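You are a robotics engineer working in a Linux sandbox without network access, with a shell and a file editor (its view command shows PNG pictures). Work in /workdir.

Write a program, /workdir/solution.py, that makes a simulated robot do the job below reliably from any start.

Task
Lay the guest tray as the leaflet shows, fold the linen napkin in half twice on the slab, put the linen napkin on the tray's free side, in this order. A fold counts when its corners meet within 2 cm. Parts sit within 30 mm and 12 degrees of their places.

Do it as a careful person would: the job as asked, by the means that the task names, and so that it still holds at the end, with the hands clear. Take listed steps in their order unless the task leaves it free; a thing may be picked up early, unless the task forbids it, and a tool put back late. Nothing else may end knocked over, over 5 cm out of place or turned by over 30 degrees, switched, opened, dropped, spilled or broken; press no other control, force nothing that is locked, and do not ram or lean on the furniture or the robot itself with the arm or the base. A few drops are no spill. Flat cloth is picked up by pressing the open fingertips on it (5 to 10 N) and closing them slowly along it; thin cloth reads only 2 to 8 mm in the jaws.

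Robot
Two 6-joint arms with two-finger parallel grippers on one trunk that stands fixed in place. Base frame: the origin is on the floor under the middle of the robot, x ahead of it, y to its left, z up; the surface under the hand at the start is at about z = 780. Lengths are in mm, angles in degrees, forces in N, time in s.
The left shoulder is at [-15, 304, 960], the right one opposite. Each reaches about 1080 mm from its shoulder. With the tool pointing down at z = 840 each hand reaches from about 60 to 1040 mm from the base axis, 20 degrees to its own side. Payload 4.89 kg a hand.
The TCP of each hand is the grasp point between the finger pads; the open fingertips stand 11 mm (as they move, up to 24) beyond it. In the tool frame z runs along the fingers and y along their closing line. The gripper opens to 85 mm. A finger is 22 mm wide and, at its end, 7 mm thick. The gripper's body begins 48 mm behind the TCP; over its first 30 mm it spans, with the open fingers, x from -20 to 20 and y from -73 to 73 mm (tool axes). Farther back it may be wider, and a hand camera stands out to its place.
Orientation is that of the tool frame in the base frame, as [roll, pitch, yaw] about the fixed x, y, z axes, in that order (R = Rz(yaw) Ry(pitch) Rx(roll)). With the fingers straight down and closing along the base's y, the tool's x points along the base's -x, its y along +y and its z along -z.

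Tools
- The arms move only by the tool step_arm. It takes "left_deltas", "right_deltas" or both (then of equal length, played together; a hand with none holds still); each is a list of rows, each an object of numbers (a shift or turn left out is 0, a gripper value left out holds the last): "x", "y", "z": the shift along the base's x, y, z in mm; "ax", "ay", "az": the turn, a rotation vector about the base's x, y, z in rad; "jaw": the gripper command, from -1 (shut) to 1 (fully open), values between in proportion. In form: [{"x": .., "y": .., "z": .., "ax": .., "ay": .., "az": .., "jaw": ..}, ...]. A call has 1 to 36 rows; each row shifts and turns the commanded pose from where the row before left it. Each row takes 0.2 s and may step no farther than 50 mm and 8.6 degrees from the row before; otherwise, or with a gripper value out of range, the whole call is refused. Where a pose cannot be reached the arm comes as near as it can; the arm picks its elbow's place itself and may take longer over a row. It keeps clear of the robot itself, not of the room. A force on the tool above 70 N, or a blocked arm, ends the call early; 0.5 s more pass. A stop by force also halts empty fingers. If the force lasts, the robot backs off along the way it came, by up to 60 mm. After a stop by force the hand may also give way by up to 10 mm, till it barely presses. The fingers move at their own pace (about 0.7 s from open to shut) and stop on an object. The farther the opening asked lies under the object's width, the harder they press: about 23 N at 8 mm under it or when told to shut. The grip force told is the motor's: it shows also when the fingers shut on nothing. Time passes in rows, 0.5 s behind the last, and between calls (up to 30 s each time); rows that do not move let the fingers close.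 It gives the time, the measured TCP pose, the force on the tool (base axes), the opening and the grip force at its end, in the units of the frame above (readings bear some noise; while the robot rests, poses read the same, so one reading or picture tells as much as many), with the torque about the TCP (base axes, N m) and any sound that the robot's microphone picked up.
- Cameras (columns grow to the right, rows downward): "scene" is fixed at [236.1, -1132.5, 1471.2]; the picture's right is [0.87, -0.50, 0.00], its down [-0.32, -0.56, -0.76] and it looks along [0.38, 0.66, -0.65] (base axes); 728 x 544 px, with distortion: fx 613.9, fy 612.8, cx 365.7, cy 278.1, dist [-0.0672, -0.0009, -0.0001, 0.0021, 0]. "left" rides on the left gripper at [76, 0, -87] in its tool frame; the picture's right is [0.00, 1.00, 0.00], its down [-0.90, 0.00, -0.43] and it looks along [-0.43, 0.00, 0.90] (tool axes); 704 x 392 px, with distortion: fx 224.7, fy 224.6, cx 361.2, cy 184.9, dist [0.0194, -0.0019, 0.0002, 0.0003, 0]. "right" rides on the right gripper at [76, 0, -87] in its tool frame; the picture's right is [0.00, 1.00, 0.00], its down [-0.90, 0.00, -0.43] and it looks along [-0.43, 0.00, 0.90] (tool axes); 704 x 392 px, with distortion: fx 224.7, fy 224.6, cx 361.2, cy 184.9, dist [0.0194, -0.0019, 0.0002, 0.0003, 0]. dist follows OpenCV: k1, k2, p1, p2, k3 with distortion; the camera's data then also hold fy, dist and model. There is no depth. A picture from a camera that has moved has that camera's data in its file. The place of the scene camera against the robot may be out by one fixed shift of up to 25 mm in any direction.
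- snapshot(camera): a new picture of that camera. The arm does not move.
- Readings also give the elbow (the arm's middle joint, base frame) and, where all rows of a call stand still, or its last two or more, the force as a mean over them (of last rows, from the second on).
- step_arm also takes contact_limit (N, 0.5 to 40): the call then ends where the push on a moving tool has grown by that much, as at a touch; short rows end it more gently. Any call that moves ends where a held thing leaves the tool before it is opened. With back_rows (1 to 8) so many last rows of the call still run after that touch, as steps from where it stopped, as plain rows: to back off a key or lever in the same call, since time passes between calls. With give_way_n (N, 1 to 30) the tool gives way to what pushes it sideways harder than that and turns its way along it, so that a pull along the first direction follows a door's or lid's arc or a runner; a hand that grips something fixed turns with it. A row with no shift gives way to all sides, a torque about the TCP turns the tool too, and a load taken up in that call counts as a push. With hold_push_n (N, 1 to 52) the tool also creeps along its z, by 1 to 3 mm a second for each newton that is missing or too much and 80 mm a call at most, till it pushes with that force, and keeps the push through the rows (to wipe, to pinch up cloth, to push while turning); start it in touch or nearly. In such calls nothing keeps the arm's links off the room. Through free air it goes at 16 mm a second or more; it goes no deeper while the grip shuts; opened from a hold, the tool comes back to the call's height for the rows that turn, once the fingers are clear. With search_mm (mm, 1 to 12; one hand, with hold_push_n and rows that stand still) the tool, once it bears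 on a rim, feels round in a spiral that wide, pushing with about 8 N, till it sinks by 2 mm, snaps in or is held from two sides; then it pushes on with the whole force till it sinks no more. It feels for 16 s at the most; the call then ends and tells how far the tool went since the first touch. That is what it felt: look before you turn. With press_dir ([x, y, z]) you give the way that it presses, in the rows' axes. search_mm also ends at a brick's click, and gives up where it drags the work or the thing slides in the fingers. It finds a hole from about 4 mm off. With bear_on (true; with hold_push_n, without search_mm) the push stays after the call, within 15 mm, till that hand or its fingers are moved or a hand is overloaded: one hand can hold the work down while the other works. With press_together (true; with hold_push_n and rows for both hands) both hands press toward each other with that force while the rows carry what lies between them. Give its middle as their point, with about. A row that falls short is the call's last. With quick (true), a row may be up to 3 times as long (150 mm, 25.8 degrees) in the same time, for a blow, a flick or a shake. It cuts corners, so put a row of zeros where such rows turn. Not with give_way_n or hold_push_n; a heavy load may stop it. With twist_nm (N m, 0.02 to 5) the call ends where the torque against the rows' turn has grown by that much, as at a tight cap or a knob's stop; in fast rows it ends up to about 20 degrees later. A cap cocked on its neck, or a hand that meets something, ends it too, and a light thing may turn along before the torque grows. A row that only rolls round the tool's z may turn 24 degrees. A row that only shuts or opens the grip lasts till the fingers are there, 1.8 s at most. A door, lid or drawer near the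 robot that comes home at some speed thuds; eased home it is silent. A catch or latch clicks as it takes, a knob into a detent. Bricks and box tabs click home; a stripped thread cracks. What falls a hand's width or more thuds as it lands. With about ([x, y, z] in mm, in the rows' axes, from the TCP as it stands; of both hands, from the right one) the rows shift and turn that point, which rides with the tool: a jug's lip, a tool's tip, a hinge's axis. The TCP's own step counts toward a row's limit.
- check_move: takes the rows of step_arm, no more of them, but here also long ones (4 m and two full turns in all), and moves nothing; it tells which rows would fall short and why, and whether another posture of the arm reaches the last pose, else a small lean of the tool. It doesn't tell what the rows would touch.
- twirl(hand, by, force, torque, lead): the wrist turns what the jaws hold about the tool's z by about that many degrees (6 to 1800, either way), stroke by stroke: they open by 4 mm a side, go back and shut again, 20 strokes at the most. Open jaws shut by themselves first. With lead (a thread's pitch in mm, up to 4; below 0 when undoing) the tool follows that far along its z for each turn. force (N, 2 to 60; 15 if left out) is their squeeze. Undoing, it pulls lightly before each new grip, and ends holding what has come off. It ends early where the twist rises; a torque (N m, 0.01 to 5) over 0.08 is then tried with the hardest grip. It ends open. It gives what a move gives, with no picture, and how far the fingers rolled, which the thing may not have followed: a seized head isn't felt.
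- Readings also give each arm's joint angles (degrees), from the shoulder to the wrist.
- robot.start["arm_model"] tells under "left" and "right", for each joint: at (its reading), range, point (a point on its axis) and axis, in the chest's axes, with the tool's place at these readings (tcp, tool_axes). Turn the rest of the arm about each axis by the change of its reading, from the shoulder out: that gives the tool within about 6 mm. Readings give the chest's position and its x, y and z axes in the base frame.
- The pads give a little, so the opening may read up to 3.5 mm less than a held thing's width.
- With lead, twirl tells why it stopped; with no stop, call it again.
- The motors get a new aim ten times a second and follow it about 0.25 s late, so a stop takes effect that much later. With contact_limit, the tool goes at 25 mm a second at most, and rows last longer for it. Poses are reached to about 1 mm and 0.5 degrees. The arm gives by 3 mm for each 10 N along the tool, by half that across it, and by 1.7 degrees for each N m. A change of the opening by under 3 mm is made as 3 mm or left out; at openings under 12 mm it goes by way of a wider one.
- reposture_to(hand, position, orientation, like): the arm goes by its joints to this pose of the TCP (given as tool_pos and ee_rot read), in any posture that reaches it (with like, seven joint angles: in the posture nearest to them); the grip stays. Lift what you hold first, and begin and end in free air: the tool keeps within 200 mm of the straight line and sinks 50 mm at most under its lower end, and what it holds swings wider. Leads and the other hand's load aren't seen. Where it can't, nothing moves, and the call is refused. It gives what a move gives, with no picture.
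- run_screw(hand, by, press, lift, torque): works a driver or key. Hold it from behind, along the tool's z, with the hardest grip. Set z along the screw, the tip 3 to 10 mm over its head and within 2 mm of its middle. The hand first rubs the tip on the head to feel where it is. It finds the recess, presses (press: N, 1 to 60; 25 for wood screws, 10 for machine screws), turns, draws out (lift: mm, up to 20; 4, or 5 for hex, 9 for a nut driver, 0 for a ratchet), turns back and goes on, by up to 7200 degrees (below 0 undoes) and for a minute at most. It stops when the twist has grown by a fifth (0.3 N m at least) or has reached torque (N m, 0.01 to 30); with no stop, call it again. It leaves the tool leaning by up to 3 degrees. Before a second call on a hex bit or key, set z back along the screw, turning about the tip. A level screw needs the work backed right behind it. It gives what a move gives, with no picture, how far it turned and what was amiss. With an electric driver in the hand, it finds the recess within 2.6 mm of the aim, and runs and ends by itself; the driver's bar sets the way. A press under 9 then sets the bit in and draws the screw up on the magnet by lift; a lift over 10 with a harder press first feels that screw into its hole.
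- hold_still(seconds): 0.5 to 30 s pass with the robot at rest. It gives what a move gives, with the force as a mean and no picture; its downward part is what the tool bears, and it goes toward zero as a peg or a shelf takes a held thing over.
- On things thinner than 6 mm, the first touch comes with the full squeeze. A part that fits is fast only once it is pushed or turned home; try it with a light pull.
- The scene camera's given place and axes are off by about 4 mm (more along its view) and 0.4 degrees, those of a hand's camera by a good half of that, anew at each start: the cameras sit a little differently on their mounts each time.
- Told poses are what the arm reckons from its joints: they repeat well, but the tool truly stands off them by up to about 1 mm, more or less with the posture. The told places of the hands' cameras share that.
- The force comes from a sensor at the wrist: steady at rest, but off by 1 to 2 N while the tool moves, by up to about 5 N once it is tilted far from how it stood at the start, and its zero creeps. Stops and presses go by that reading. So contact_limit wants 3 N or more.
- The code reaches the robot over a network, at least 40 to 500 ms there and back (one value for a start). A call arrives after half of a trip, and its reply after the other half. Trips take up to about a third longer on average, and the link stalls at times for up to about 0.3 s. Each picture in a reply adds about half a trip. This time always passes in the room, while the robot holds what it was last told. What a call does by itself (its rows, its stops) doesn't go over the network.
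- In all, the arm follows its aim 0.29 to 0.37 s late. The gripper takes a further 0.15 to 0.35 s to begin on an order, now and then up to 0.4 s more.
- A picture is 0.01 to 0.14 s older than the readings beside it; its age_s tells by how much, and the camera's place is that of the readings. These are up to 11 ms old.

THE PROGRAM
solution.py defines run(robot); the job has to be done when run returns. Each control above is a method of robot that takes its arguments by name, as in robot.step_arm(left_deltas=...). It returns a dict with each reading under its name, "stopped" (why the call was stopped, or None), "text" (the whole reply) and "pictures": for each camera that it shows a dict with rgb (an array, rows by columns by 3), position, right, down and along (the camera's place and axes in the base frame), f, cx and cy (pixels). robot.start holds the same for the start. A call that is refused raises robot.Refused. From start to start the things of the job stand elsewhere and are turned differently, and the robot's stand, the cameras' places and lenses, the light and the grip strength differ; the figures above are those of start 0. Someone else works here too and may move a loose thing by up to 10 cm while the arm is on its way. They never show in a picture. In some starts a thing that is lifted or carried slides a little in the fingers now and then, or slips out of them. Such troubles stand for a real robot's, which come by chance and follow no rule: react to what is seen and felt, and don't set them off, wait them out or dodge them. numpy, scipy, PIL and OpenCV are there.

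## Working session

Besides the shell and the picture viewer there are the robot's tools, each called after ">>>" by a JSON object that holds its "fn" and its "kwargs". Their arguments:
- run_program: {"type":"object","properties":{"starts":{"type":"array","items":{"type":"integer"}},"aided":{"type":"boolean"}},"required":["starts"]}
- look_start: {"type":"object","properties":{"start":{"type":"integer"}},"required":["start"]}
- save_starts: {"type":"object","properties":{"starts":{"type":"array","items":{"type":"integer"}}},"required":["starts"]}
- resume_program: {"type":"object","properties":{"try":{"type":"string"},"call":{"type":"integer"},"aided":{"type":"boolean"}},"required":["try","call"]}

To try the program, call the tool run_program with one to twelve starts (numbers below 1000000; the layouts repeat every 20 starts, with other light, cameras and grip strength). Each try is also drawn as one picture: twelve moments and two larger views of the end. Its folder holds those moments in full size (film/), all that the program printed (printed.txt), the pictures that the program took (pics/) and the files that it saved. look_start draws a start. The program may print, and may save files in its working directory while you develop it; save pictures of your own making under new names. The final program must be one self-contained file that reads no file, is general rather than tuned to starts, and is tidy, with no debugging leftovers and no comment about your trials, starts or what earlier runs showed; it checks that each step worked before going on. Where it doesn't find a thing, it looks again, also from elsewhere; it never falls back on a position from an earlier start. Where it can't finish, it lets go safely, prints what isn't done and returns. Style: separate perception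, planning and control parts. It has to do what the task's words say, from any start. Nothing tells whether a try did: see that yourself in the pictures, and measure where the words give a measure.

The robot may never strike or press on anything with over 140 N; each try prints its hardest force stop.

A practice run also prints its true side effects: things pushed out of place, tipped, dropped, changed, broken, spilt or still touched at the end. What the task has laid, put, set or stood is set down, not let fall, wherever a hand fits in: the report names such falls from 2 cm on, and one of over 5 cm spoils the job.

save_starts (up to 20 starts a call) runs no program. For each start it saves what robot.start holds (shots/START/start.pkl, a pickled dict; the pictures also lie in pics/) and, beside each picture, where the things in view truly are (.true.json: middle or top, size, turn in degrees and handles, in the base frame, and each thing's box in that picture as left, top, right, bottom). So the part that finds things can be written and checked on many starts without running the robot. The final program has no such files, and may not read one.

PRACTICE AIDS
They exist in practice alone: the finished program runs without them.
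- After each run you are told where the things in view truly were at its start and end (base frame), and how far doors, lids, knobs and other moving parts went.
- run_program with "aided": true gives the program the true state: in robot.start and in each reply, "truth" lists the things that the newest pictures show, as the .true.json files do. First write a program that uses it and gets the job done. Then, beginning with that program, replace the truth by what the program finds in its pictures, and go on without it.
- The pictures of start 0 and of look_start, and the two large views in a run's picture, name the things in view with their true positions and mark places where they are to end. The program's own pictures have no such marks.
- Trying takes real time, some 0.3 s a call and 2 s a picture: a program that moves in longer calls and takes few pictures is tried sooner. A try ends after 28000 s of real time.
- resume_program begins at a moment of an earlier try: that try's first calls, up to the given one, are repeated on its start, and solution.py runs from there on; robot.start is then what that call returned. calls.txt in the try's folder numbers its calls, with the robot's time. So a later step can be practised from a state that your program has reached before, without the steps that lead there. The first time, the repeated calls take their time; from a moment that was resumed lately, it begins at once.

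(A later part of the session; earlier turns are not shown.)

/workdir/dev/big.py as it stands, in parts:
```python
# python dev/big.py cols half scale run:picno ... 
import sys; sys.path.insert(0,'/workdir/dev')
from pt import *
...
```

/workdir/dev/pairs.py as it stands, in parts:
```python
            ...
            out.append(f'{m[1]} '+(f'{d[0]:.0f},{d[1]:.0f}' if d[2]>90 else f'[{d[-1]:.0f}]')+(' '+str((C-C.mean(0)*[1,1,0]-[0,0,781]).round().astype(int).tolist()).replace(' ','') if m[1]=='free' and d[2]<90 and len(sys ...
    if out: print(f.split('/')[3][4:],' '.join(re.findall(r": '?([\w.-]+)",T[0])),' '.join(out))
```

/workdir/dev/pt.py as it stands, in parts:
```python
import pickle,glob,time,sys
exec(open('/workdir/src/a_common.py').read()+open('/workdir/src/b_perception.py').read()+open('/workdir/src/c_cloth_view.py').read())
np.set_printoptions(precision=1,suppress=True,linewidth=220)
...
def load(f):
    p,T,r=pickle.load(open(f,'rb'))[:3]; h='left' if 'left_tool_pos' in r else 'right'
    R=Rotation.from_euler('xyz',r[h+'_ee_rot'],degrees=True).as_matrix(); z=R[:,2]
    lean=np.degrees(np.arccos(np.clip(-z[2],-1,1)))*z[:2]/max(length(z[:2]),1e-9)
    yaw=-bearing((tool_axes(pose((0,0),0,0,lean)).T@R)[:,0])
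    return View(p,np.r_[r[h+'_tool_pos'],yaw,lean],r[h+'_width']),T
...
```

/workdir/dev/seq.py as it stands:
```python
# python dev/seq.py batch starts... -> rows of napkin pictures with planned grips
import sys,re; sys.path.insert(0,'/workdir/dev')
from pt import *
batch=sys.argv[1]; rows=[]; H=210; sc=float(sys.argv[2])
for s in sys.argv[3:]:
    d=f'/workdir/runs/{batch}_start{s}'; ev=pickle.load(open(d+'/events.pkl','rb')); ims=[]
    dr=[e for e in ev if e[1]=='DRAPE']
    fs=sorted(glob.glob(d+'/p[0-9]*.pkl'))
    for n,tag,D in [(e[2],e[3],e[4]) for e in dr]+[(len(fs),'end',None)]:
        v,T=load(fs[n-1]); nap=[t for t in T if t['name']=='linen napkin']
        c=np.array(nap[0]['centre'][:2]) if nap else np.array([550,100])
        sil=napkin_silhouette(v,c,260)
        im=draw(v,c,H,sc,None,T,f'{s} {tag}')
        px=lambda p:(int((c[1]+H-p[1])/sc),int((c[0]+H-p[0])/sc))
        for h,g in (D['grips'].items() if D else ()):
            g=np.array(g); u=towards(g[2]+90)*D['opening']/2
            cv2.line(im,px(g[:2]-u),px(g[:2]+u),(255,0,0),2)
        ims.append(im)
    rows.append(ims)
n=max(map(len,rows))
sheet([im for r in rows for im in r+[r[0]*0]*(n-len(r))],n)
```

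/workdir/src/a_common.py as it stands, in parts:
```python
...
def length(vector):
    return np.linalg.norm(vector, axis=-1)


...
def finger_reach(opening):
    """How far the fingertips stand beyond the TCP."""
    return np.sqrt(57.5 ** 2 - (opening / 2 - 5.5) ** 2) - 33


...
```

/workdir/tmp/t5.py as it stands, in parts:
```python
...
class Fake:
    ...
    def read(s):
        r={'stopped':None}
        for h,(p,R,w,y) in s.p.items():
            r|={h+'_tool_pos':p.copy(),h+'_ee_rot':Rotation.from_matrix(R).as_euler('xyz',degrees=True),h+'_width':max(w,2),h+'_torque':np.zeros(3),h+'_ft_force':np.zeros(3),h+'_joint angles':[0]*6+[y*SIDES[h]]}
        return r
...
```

View /workdir/tmp/a.png

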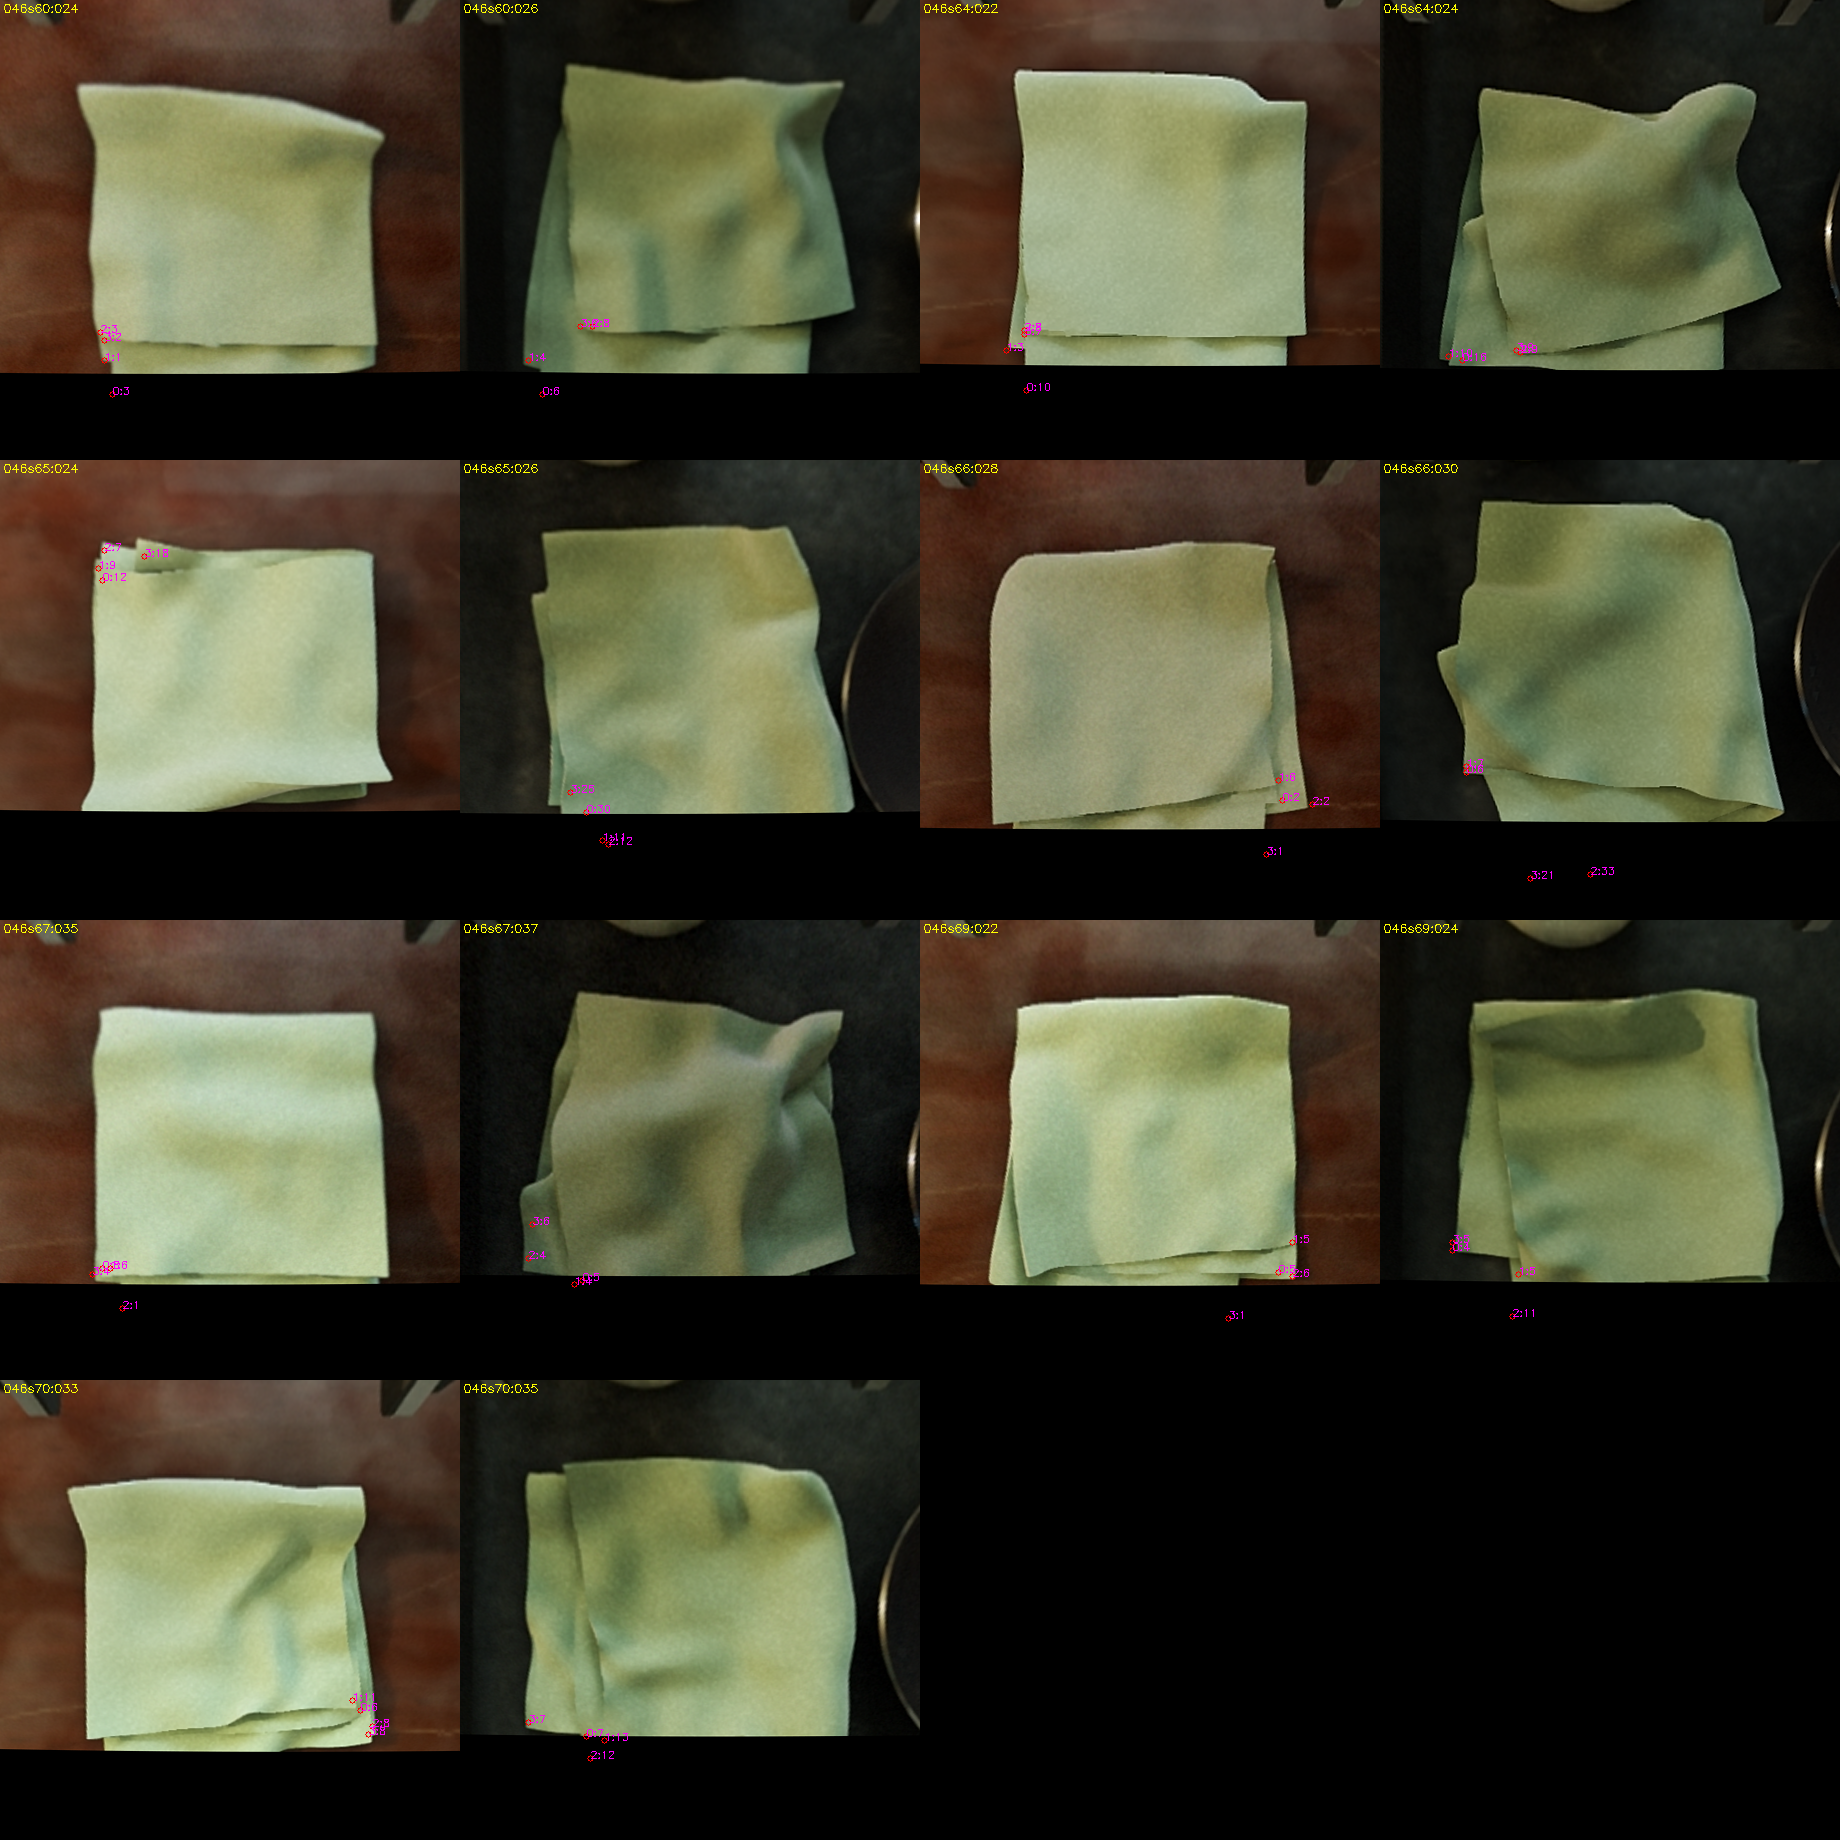

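```bash
cd /workdir && cat > dev/tc.py <<'EOF'
# python dev/tc.py batch tag starts: time course of hands and corners relative to the mean fingertip
import sys,pickle; sys.path.insert(0,'/workdir/dev')
exec(open('/workdir/src/a_common.py').read()); np.set_printoptions(precision=0,suppress=True,linewidth=220)
for s in sys.argv[3:]:
    ev=pickle.load(open(f'/workdir/runs/{sys.argv[1]}_start{s}/events.pkl','rb')); on=False
    for e in ev:
        if e[1]=='DRAPE':
            on=e[3]==sys.argv[2]
            if on: D=e[4]; print(s,{h:np.round(g).tolist() for h,g in D['grips'].items()},'tail',round(D['tail']),'head',D['heading'],'open',D['opening'])
        elif on and e[1]==sys.argv[2] and e[3] and set(e[2])==set(D['grips']):
            tips=[np.array(p)+Rotation.from_euler('xyz',r,degrees=True).as_matrix()[:,2]*finger_reach(w) for p,r,w in e[2].values()]
            m=np.mean(tips,0)
            if max(w for _,_,w in e[2].values())<84 and m[2]<1000: print('  ',round(e[0]),[w for _,_,w in e[2].values()],'z',round(m[2]-780),str((np.array(e[3])-m).round().astype(int).tolist()).replace(' ',''))
EOF
python dev/tc.py 046 fold_again 60 64 67 70 65 69
```

```text
60 {'right': [624.0, 69.0, 0.0], 'left': [733.0, 69.0, -180.0]} tail 90 head 0 open 82
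   303 [83.7, 83.7] z 4 [[67,-148,-3],[66,-143,-1],[65,129,-3],[65,128,-3]]
   315 [5.7, 7.3] z 4 [[62,-119,-3],[60,-109,-1],[68,91,-2],[68,89,-3]]
   317 [5.1, 7.3] z 4 [[61,-119,-3],[60,-110,-1],[68,90,-3],[68,89,-3]]
   319 [3.2, 5.9] z 57 [[65,-91,-56],[63,-82,-55],[67,65,-56],[67,64,-56]]
   324 [3.2, 5.7] z 135 [[2,59,-127],[3,62,-111],[-6,60,-94],[-4,61,-98]]
   328 [3.5, 5.9] z 7 [[-121,60,-4],[-105,64,-6],[-90,67,-5],[-94,64,-5]]
   330 [30.5, 30.0] z 8 [[-122,60,-5],[-105,64,-7],[-91,66,-5],[-95,64,-6]]
   332 [30.5, 30.0] z 98 [[-131,60,-95],[-114,64,-97],[-100,66,-95],[-104,64,-96]]
64 {'right': [630.0, 140.0, 25.0], 'left': [728.0, 186.0, -155.0]} tail 115 head 0 open 70
   296 [70.5, 70.5] z 70 [[124,-105,-69],[120,-99,-66],[9,143,-69],[7,144,-69]]
   298 [70.5, 70.5] z 5 [[123,-105,-4],[119,-99,-1],[8,143,-4],[6,144,-4]]
   300 [71.6, 71.3] z 3 [[123,-105,-2],[119,-99,1],[8,143,-2],[6,144,-2]]
   309 [6.1, 6.1] z 3 [[109,-77,-2],[104,-71,1],[20,114,-2],[19,115,-2]]
   311 [5.5, 5.5] z 3 [[109,-77,-2],[104,-71,1],[21,114,-2],[19,115,-2]]
   313 [3.2, 2.3] z 57 [[109,-52,-56],[102,-44,-54],[33,89,-56],[32,90,-56]]
   317 [3.2, 2.3] z 135 [[3,66,-127],[17,73,-108],[-4,65,-94],[-3,65,-98]]
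   321 [3.2, 2.3] z 7 [[-124,66,3],[-104,76,-3],[-95,67,1],[-96,67,0]]
   323 [30.4, 30.4] z 8 [[-124,66,2],[-104,76,-5],[-94,67,0],[-96,67,-1]]
   324 [30.4, 30.4] z 97 [[-133,66,-87],[-113,76,-94],[-103,67,-89],[-105,67,-90]]
67 {'right': [662.0, 191.0, 180.0], 'left': [552.0, 191.0, -0.0]} tail 270 head 0 open 70
   419 [70.3, 70.3] z 71 [[-67,-132,-70],[-64,-126,-70],[-58,150,-70],[-67,141,-66]]
   420 [70.3, 70.3] z 4 [[-66,-131,-3],[-63,-125,-3],[-57,151,-3],[-66,142,1]]
   422 [71.4, 71.1] z 2 [[-66,-131,-1],[-64,-125,-1],[-58,150,-1],[-67,142,3]]
   428 [3.0, 2.3] z 2 [[-63,-95,-1],[-61,-95,-1],[-56,120,2],[-64,109,3]]
   430 [3.0, 2.3] z 2 [[-62,-95,-1],[-60,-95,-1],[-55,120,2],[-62,109,3]]
   431 [3.0, 2.3] z 58 [[-62,-68,-57],[-60,-69,-57],[-55,93,-57],[-62,82,-55]]
   435 [3.0, 2.3] z 135 [[-12,58,-94],[-2,53,-99],[9,44,-124],[14,61,-107]]
   439 [3.4, 2.3] z 8 [[-97,64,0],[-97,61,-2],[-117,54,-7],[-100,68,-4]]
   441 [30.4, 29.6] z 9 [[-98,64,-1],[-98,60,-3],[-118,54,-8],[-101,69,-5]]
   443 [30.4, 29.6] z 97 [[-108,64,-89],[-108,60,-91],[-128,54,-96],[-111,69,-93]]
70 {'right': [554.0, 80.0, -0.0], 'left': [662.0, 80.0, -180.0]} tail 90 head 0 open 82
   414 [82.4, 80.9] z 5 [[-62,129,-4],[-62,127,-3],[-64,-141,-4],[-62,-142,-4]]
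   416 [82.1, 82.1] z 4 [[-62,129,-3],[-62,127,-2],[-65,-140,-3],[-64,-141,-3]]
   429 [4.3, 6.7] z 3 [[-61,94,-2],[-60,91,-1],[-64,-103,-2],[-62,-105,-2]]
   431 [4.1, 6.4] z 4 [[-61,93,-3],[-59,91,-2],[-63,-103,-3],[-61,-105,-3]]
   433 [4.1, 4.3] z 58 [[-67,55,-57],[-64,53,-56],[-73,-81,-57],[-72,-83,-57]]
   438 [4.1, 4.3] z 135 [[13,-57,-93],[4,-59,-86],[11,-72,-105],[10,-72,-106]]
   442 [4.1, 4.3] z 8 [[-89,-69,-2],[-83,-66,2],[-98,-76,0],[-102,-73,0]]
   444 [29.9, 30.4] z 9 [[-90,-69,-3],[-85,-66,2],[-98,-76,-1],[-102,-74,-1]]
   446 [29.9, 30.4] z 97 [[-98,-70,-91],[-93,-66,-86],[-106,-76,-89],[-110,-74,-89]]
65 {'left': [560.0, 114.0, -1.0], 'right': [668.0, 113.0, 179.0]} tail 89 head 180 open 70
   308 [70.6, 70.6] z 71 [[-65,128,-63],[-62,-143,-68],[-61,-146,-67],[-64,130,-67]]
   309 [70.6, 70.6] z 5 [[-65,129,3],[-62,-142,-2],[-61,-145,-1],[-64,131,-1]]
   311 [71.3, 71.3] z 3 [[-65,128,5],[-62,-143,0],[-61,-146,1],[-64,130,1]]
   322 [6.8, 6.8] z 3 [[-65,98,6],[-64,-112,1],[-63,-115,2],[-64,100,1]]
   324 [2.9, 6.8] z 3 [[-64,97,5],[-68,-106,1],[-67,-109,2],[-62,102,1]]
   327 [2.9, 3.6] z 58 [[-63,69,-53],[-66,-85,-56],[-65,-88,-56],[-59,73,-57]]
   330 [2.9, 3.6] z 135 [[10,53,-95],[-11,60,-110],[-3,62,-115],[21,36,-106]]
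   334 [2.9, 4.0] z 9 [[94,64,3],[101,65,0],[110,62,-2],[107,43,9]]
   336 [29.9, 29.9] z 9 [[96,63,3],[102,65,0],[111,62,-2],[108,42,9]]
   338 [29.9, 29.9] z 96 [[105,63,-84],[111,65,-87],[120,62,-89],[117,42,-78]]
69 {'right': [674.0, 144.0, 179.0], 'left': [566.0, 145.0, -1.0]} tail 269 head 0 open 60
   262 [60.0, 60.4] z 71 [[58,-134,-70],[61,-130,-68],[69,144,-65],[65,142,-70]]
   263 [60.0, 60.4] z 5 [[58,-133,-4],[61,-129,-2],[69,145,1],[65,143,-4]]
   265 [61.2, 61.2] z 3 [[58,-134,-2],[61,-130,0],[69,144,3],[65,142,-2]]
   275 [6.0, 3.6] z 4 [[64,-104,-3],[64,-97,-1],[78,103,1],[67,114,-2]]
   276 [5.6, 3.6] z 4 [[64,-104,-3],[64,-98,-1],[78,102,0],[67,114,-2]]
   278 [2.7, 3.2] z 58 [[72,-76,-57],[72,-66,-55],[81,84,-56],[68,95,-57]]
   281 [2.7, 3.2] z 135 [[2,-59,-113],[-10,-71,-93],[1,-79,-112],[14,-48,-134]]
   285 [3.2, 3.2] z 8 [[-111,-69,-3],[-94,-76,-4],[-113,-76,-2],[-136,-44,-7]]
   287 [29.9, 30.4] z 8 [[-112,-66,-3],[-97,-73,-3],[-114,-73,-2],[-135,-41,-7]]
   289 [29.9, 30.4] z 97 [[-121,-66,-92],[-106,-73,-92],[-123,-73,-91],[-144,-41,-96]]
```

```bash
cd /workdir
python dev/seq.py 046 1.9 61 63 68 71; for s in 61 63 68 71; do grep -E "DRAPE|pinch|guarded|laid|STOP|TEXT|off" runs/046_start$s/log.txt | sed 's/\[\[.*\]\]$//' | cut -c1-130 | grep -v "DRAPE" | awk '{printf "%s | ", $0} /laid/{print ""}' | sed 's/  */ /g' | cut -c1-220; echo; done
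```

```text
[35] guarded True [[0.5, 0.6, 0.9]] [28.4] | [41] guarded True [[0.9, 0.6, 1.0]] [6.4] | [43] guarded False [[0.1, 0.2, 9.7]] [6.4] | [62] guarded True [[-0.5, 0.3, -0.8]] [22.4] | [70] guarded True [[1.0, -0.1, -0.0]] [
[139] pinch [1.6] | [153] laid True [1.6] | 
[182] pinch [2.4, 1.6] | [195] guarded False [[-6.3, -65.2, -0.5], [7.0, 64.5, 0.5]] [2.4, 1.6] | [200] laid True [2.4, 1.6] | 
[226] pinch [1.2, 2.0] | [235] STOPPED stopped in row 11 (left hand): the held thing left the tool; the commanded pose is now the measured one | [235] guarded False [[-24.4, -52.1, -0.0], [24.1, 51.6, -0.2]] [0.0, 2.0] |
[270] pinch [4.0] | [272] off 3.3 True {'right': [-0.7, -0.7, -3.1, -0.1, 0.0, -0.3]} | [286] laid True [2.0] | 
[310] pinch [2.0] | [325] laid True [2.0] | 
[355] pinch [2.4, 6.4] | [360] TEXT left hand out of reach, approached as far as the arm can: row 15 (row 15: joint 6 at its end (1 is at the shoulder); sh | [360] off 72.3 False {'left': [64.8, 32.1, 0.2, -1.2, 4.1, 5.4
[366] off 5.5 True {'left': [-0.3, 4.2, 0.0, 0.4, 0.0, 0.7], 'right': [1.3, -4.9, -2.3, -0.0, -0.1, -1.1]} | 

[40] guarded True [[0.8, -0.3, 0.5]] [28.3] | [48] guarded True [[0.5, -0.7, 0.6]] [6.5] | [51] guarded False [[-0.4, 0.3, 9.9]] [6.5] | [69] guarded True [[1.1, 0.2, 0.3]] [22.1] | [78] guarded True [[0.0, 0.4, 0.4]] [6
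[150] pinch [2.3] | [165] laid True [2.3] | 
[190] pinch [2.1] | [206] laid True [2.1] | 
[233] pinch [2.3, 1.6] | [245] guarded False [[0.8, 63.5, -0.3], [-0.8, -63.2, 1.2]] [2.3, 1.6] | [251] laid True [2.3, 1.6] | 
[280] pinch [2.1, 1.6] | [291] guarded False [[-27.8, -59.8, 0.5], [26.8, 59.8, 0.8]] [2.1, 1.6] | [298] laid True [2.1, 1.6] | 
[404] STOPPED stopped in row 5 (right hand): the arm was blocked (forearm on the other arm); the commanded pose is now the measure | [407] pinch [0.0, 2.1] | [407] laid False [0.0, 2.1] | 
[437] pinch [1.6, 2.1] | [447] guarded False [[-0.9, -70.4, 0.2], [0.8, 69.7, -0.2]] [2.1, 2.1] | [453] laid True [2.1, 2.1] | 

[41] guarded True [[0.6, 0.6, -0.5]] [28.3] | [48] guarded True [[0.5, -0.2, 0.2]] [6.5] | [51] guarded False [[0.4, -0.6, 7.7]] [6.5] | [70] guarded True [[0.2, -0.9, 0.3]] [22.1] | [78] guarded True [[0.5, -0.4, 0.5]] 
[156] pinch [2.4] | [172] laid True [2.4] | 
[199] pinch [1.9] | [215] laid True [1.9] | 
[250] pinch [1.9, 6.0] | [263] guarded False [[13.0, -87.8, 2.7], [-13.4, 88.1, 1.9]] [1.9, 3.6] | [269] laid True [1.9, 3.1] | 
[300] pinch [1.9, 1.9] | [310] guarded False [[0.4, 64.7, 0.4], [-1.3, -64.7, 0.3]] [1.9, 1.9] | [316] laid True [1.9, 1.9] | 
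[473] pinch [1.9, 1.9] | [482] guarded False [[-0.1, 71.8, 1.5], [1.4, -72.9, -0.1]] [1.9, 1.9] | [488] laid True [1.9, 1.9] | 
[514] STOPPED stopped in row 4 (right hand): the arm was blocked (hand on the other arm); the commanded pose is now the measured o | [517] pinch [1.9, 2.4] | [518] STOPPED stopped in row 1 (left hand): the arm was blocke
[524] off 5.6 True {'right': [-5.3, 0.8, -1.4, 0.0, -1.2, 0.1], 'left': [4.2, 0.2, 0.1, -0.0, 1.1, -0.2]} | 

[36] guarded True [[0.1, 0.7, 0.9]] [28.0] | [43] guarded True [[0.6, 0.4, 0.1]] [6.4] | [45] guarded False [[-0.3, -0.4, 10.1]] [6.4] | [64] guarded True [[0.9, 0.5, 0.3]] [22.4] | [72] guarded True [[-0.2, -0.8, 0.9]] 
[142] pinch [2.4, 0.0] | [142] laid False [2.4, 0.0] | 
[169] pinch [5.2, 1.3] | [179] guarded False [[-3.3, 77.5, -0.6], [3.4, -76.8, -0.7]] [2.4, 1.3] | [185] laid True [2.4, 1.3] | 
[212] pinch [2.4, 1.5] | [221] guarded False [[-1.5, 69.9, -0.5], [1.4, -72.8, 0.6]] [2.4, 1.5] | [227] laid True [2.0, 1.5] | 
[254] pinch [1.5, 2.0] | [263] guarded False [[0.3, 67.1, 0.3], [-0.3, -67.0, -0.5]] [1.5, 2.0] | [269] laid True [1.5, 2.0] | 
[293] pinch [1.5] | [308] laid True [1.5] | 
[336] pinch [7.1, 2.4] | [344] guarded False [[-5.1, 92.7, 1.9], [5.1, -92.1, -0.0]] [2.8, 2.4] | [350] laid True [2.4, 2.4] | 
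```

View /workdir/tmp/a.png

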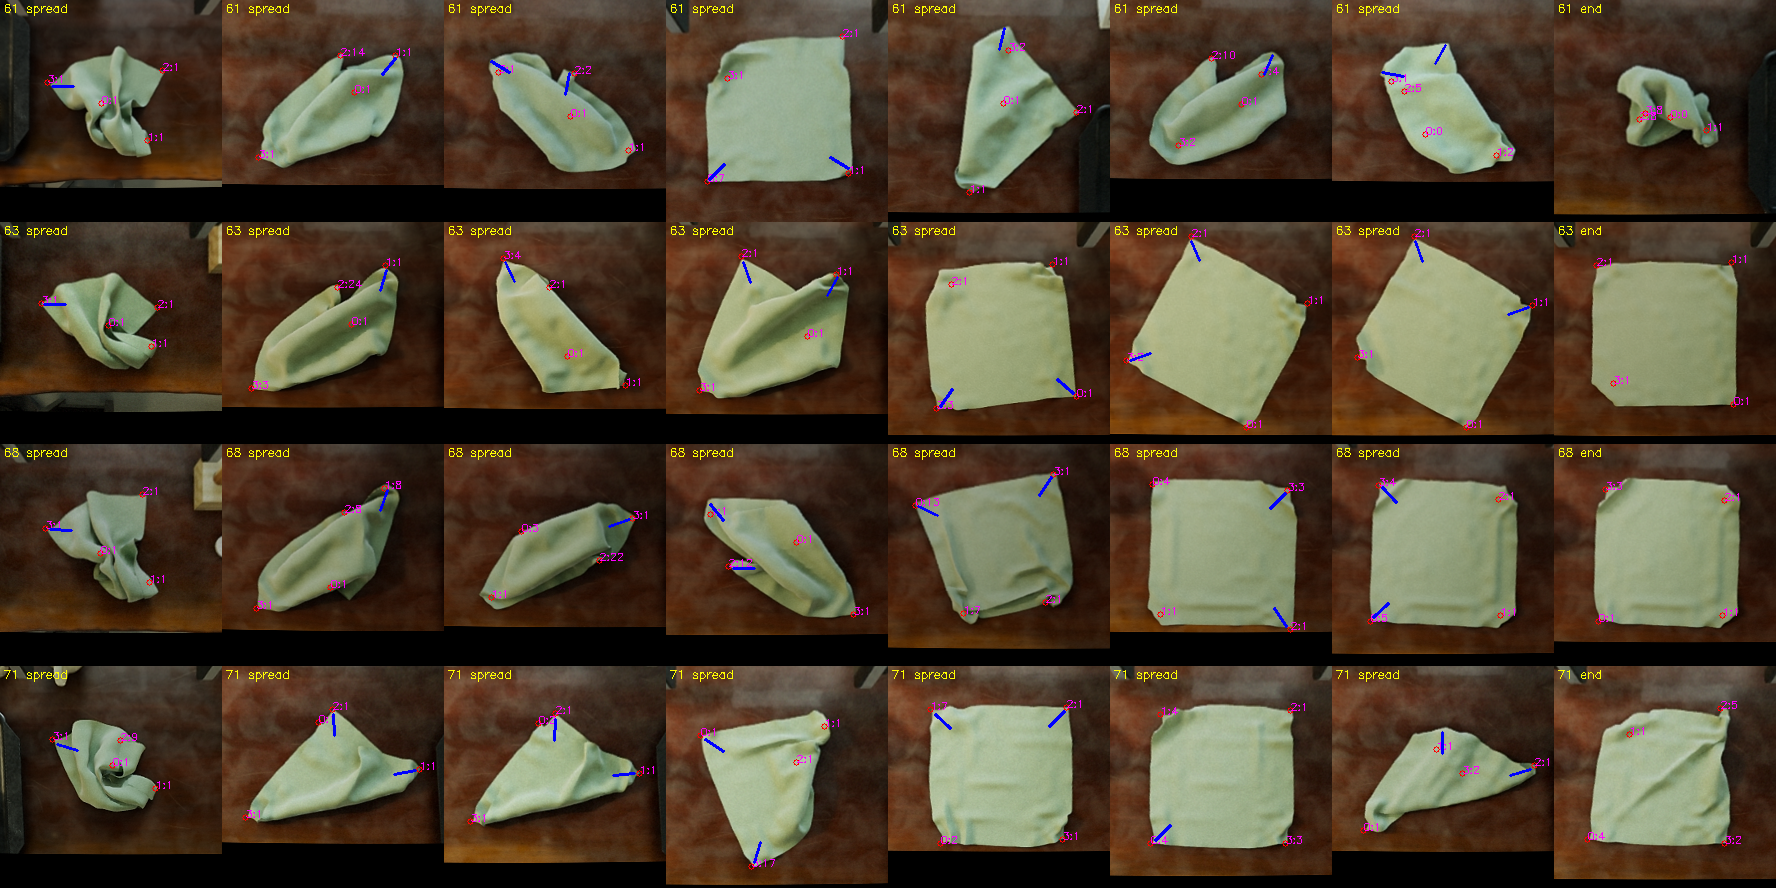

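```bash
cd /workdir && cat > dev/tk.py <<'EOF'
# python dev/tk.py batch: held corner (outward, along ridge, up) from the fingertips, through each two-hand spread
import sys,pickle,glob,re
exec(open('/workdir/src/a_common.py').read()); np.set_printoptions(precision=0,suppress=True,linewidth=220)
for f in sorted(glob.glob(f'/workdir/runs/{sys.argv[1]}_start*/events.pkl')):
    ev=pickle.load(open(f,'rb')); var=' '.join(re.findall(r": '?([\w.-]+)",open(f.replace('events.pkl','log.txt')).readline())[:2])
    idx=[i for i,e in enumerate(ev) if e[1]=='DRAPE']+[len(ev)]
    for a,b in zip(idx,idx[1:]):
        D=ev[a][4]
        if ev[a][3]!='spread' or len(D['grips'])<2: continue
        es=[e for e in ev[a+1:b] if e[1]=='spread' and e[3] and len(e[2])==2]
        for h,g in D['grips'].items():
            def tip(e):
                p,r,w=e[2][h]; R=Rotation.from_euler('xyz',r,degrees=True).as_matrix(); return np.array(p)+R[:,2]*finger_reach(w),R,w
            sh=[i for i,e in enumerate(es) if tip(e)[2]<9]
            op=[i for i,e in enumerate(es) if tip(e)[2]>30 and tip(e)[0][2]<790]
            if not sh or not op or max(tip(es[i])[0][2] for i in sh)<1000: continue
            t,R,w=tip(es[op[0]]); C=np.array(es[op[0]][3]); k=length(C-t).argmin(); sg=np.sign((C[k]-t)@R[:,1])
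            if length(C[k]-t)>45: continue
            top=max(i for i in sh if tip(es[i])[0][2]>1000); out=[]
            for name,i in (('before',op[0]),('pinch',sh[1]),('hang',top),('laid',sh[-2]),('down',sh[-1]),('open',sh[-1]+1)):
                if i>=len(es): continue
                t,R,w=tip(es[i]); d=np.array(es[i][3])[k]-t
                out.append(f'{name} {sg*d@R[:,1]:.0f},{d@R[:,0]:.0f},{d[2]:.0f}')
            C=np.array(es[min(sh[-1]+2,len(es)-1)][3]); print(f.split('/')[3][9:],var,h[0],' | '.join(out),'| diag',round(length(C[k]-C[(k+2)%4])))
EOF
python dev/tk.py 046
```

```text
60 27 14 r before 29,0,-4 | pinch 12,-0,-2 | hang 8,-1,-13 | laid 8,-0,-14 | down 14,0,-4 | open 24,0,-1 | diag 378
60 27 14 l before 34,-0,-4 | pinch 12,1,-1 | hang 23,-15,-9 | laid 25,-16,-7 | down 24,-19,1 | open 33,-16,-0 | diag 377
61 24 8 l before 2,10,-4 | pinch 5,6,-2 | hang 6,2,-13 | laid 6,2,-12 | down 7,7,-4 | open 31,6,-1 | diag 292
61 24 8 r before 23,6,-3 | pinch 26,10,4 | hang -43,-48,-8 | laid -47,-37,-12 | down -45,-31,2 | open 44,-17,50 | diag 378
61 24 8 l before 26,0,-1 | pinch 6,-0,-1 | hang -69,186,-198 | laid -69,186,-198 | down -255,21,-23 | open -255,21,-24 | diag 140
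61 24 8 r before 27,11,-5 | pinch 9,12,-1 | hang 13,11,-3 | laid 13,11,-3 | down 13,11,-4 | open 17,24,-24 | diag 280
61 24 8 l before 2,-13,-5 | pinch 0,-10,-7 | hang -6,-17,-26 | laid -1,-16,-23 | down -6,-17,-26 | open -54,-150,-260 | diag 121
62 24 4 l before 28,0,-4 | pinch 8,1,-1 | hang 5,2,-7 | laid 5,3,-7 | down 8,2,-3 | open -3,4,-1 | diag 345
62 24 4 r before 23,9,-2 | pinch 1,18,-1 | hang 0,18,0 | laid 0,17,-0 | down 0,17,-0 | open -22,8,-1 | diag 365
62 24 4 r before 29,-2,-2 | pinch 10,-1,-1 | hang 6,-1,-8 | laid 6,-0,-8 | down 9,-1,-4 | open -1,-4,0 | diag 354
62 24 4 l before 30,1,-2 | pinch 2,0,-2 | hang 1,0,-2 | laid 1,0,-2 | down 1,-0,-2 | open 16,7,5 | diag 370
63 24 12 r before 25,-7,-3 | pinch 9,-5,-1 | hang 6,-4,-6 | laid 6,-3,-6 | down 7,-3,-5 | open 21,-1,1 | diag 352
63 24 12 l before 32,2,-4 | pinch 4,2,-1 | hang -0,-34,-21 | laid -16,-29,-19 | down -23,-26,-3 | open -39,-28,-0 | diag 319
63 24 12 l before 28,-3,-2 | pinch 9,-3,-1 | hang 5,-4,-6 | laid 5,-4,-7 | down 7,-4,-3 | open 13,1,-0 | diag 359
63 24 12 r before 30,-1,-4 | pinch 8,-0,-1 | hang 5,5,-12 | laid 4,5,-12 | down 11,12,-5 | open 25,10,0 | diag 376
63 24 12 l before 30,-1,-4 | pinch 9,0,-1 | hang 4,5,-10 | laid 5,5,-9 | down 5,1,-5 | open 21,-7,0 | diag 371
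63 24 12 r before 28,-2,-4 | pinch 9,-3,-1 | hang 8,-4,-8 | laid 9,-4,-7 | down 10,-3,-4 | open 35,-5,-1 | diag 320
64 24 8 r before 23,-2,0 | pinch 5,-2,-0 | hang 4,-2,-5 | laid 5,-2,-5 | down 5,-2,-4 | open 6,1,1 | diag 359
64 24 8 l before 28,2,-4 | pinch 7,1,-1 | hang 11,-4,-6 | laid 5,-6,-12 | down 12,-5,-4 | open -7,8,-0 | diag 379
65 21 8 r before 20,-5,-4 | pinch 0,-0,1 | hang 0,0,1 | laid 1,-0,1 | down 1,0,1 | open -12,-4,1 | diag 333
65 21 8 l before 23,-3,-0 | pinch 4,-2,-1 | hang 12,3,-3 | laid 12,3,-2 | down 10,4,-1 | open 20,-4,3 | diag 375
65 21 8 r before 2,-4,-4 | pinch -0,-5,0 | hang -0,-5,-0 | laid -0,-5,-0 | down -1,-5,-0 | open 5,-10,8 | diag 346
66 24 12 r before 28,4,-4 | pinch 7,4,-1 | hang 5,4,-7 | laid 4,4,-7 | down 7,4,-4 | open 23,4,1 | diag 377
66 24 12 l before 28,-2,-4 | pinch 10,-5,0 | hang 8,-6,-10 | laid 4,-7,-12 | down 11,-7,-5 | open -1,6,-2 | diag 371
67 27 10 r before 28,-3,-4 | pinch 10,-4,-1 | hang 7,-6,-9 | laid 6,-6,-9 | down 11,-6,-4 | open 9,-15,2 | diag 359
67 27 10 l before 31,-3,-4 | pinch 9,-4,-1 | hang 10,-11,-9 | laid 9,-11,-10 | down 10,-15,-4 | open 17,-17,1 | diag 378
67 27 10 r before 29,-3,-3 | pinch 7,-4,-1 | hang 9,-13,-11 | laid 9,-13,-11 | down 13,-13,-4 | open 15,-8,1 | diag 378
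67 27 10 l before 29,-3,-4 | pinch 9,-3,-1 | hang 5,-3,-9 | laid 4,-4,-8 | down 7,-4,-4 | open 14,-7,4 | diag 379
68 27 6 l before 3,12,-4 | pinch 4,23,7 | hang 1,23,3 | laid 1,23,2 | down 1,22,4 | open -22,19,6 | diag 314
68 27 6 r before 32,1,-5 | pinch 11,0,-5 | hang 13,-11,0 | laid 12,-8,-8 | down 12,-15,1 | open 2,-4,-4 | diag 309
68 27 6 r before 28,-0,-5 | pinch 7,-1,-1 | hang 10,-1,-10 | laid 11,-1,-10 | down 14,-2,-3 | open 4,-3,-0 | diag 329
68 27 6 l before 30,2,-0 | pinch 10,3,-1 | hang 3,1,-2 | laid 4,2,-2 | down 4,1,-2 | open 20,-0,3 | diag 377
68 27 6 r before 29,-1,-4 | pinch 7,0,-2 | hang 2,1,-3 | laid 1,0,-3 | down 1,0,-3 | open -19,-5,-1 | diag 336
68 27 6 l before 26,-1,-3 | pinch 6,-1,-1 | hang 4,-3,-7 | laid 5,-3,-7 | down 7,-3,-4 | open 32,-2,-1 | diag 340
69 21 4 r before 24,-1,-2 | pinch 5,-1,-1 | hang 6,-2,-6 | laid 6,-2,-5 | down 6,-2,-4 | open 5,-0,-1 | diag 353
69 21 4 l before 24,-1,-4 | pinch 4,-0,-1 | hang 12,10,-4 | laid 11,10,-4 | down 9,13,-6 | open -3,3,8 | diag 374
70 27 6 l before 30,-5,-4 | pinch 16,-6,-3 | hang 14,-14,-9 | laid 13,-15,-9 | down 14,-14,-5 | open 17,-7,-2 | diag 362
70 27 6 r before 32,-2,-4 | pinch 1,-4,-4 | hang 0,-3,-5 | laid 1,-3,-5 | down 1,-3,-5 | open -21,3,-3 | diag 340
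71 27 10 r before 28,0,-3 | pinch 11,-1,-1 | hang 6,-2,-8 | laid 6,-2,-8 | down 9,-2,-4 | open -0,4,-1 | diag 301
71 27 10 l before 30,2,-4 | pinch 27,-1,0 | hang -28,-144,-165 | laid -124,-102,-23 | down -112,-102,-5 | open -147,-102,-1 | diag 189
71 27 10 r before 29,-3,-3 | pinch 10,-3,-1 | hang 5,-3,-11 | laid 4,-3,-10 | down 9,-2,-5 | open 7,-8,-3 | diag 353
71 27 10 l before 34,-1,-4 | pinch 16,0,-0 | hang 16,4,-15 | laid 15,4,-17 | down 20,5,2 | open 10,16,-0 | diag 353
71 27 10 r before 29,-1,-4 | pinch 9,-1,-0 | hang 2,-5,-10 | laid 3,-6,-10 | down 10,-6,-5 | open 11,-5,1 | diag 367
71 27 10 l before 33,-0,2 | pinch 16,-0,3 | hang 17,-1,-4 | laid 17,-1,-4 | down 17,-1,-4 | open 6,-0,4 | diag 340
71 27 10 r before 28,-6,-4 | pinch 17,0,-0 | hang 14,-3,3 | laid 14,-5,-7 | down 17,0,5 | open 7,-21,6 | diag 355
71 27 10 l before 13,12,-5 | pinch 8,18,-1 | hang -0,16,-10 | laid 3,16,-9 | down 6,16,-5 | open 26,12,-0 | diag 275
```

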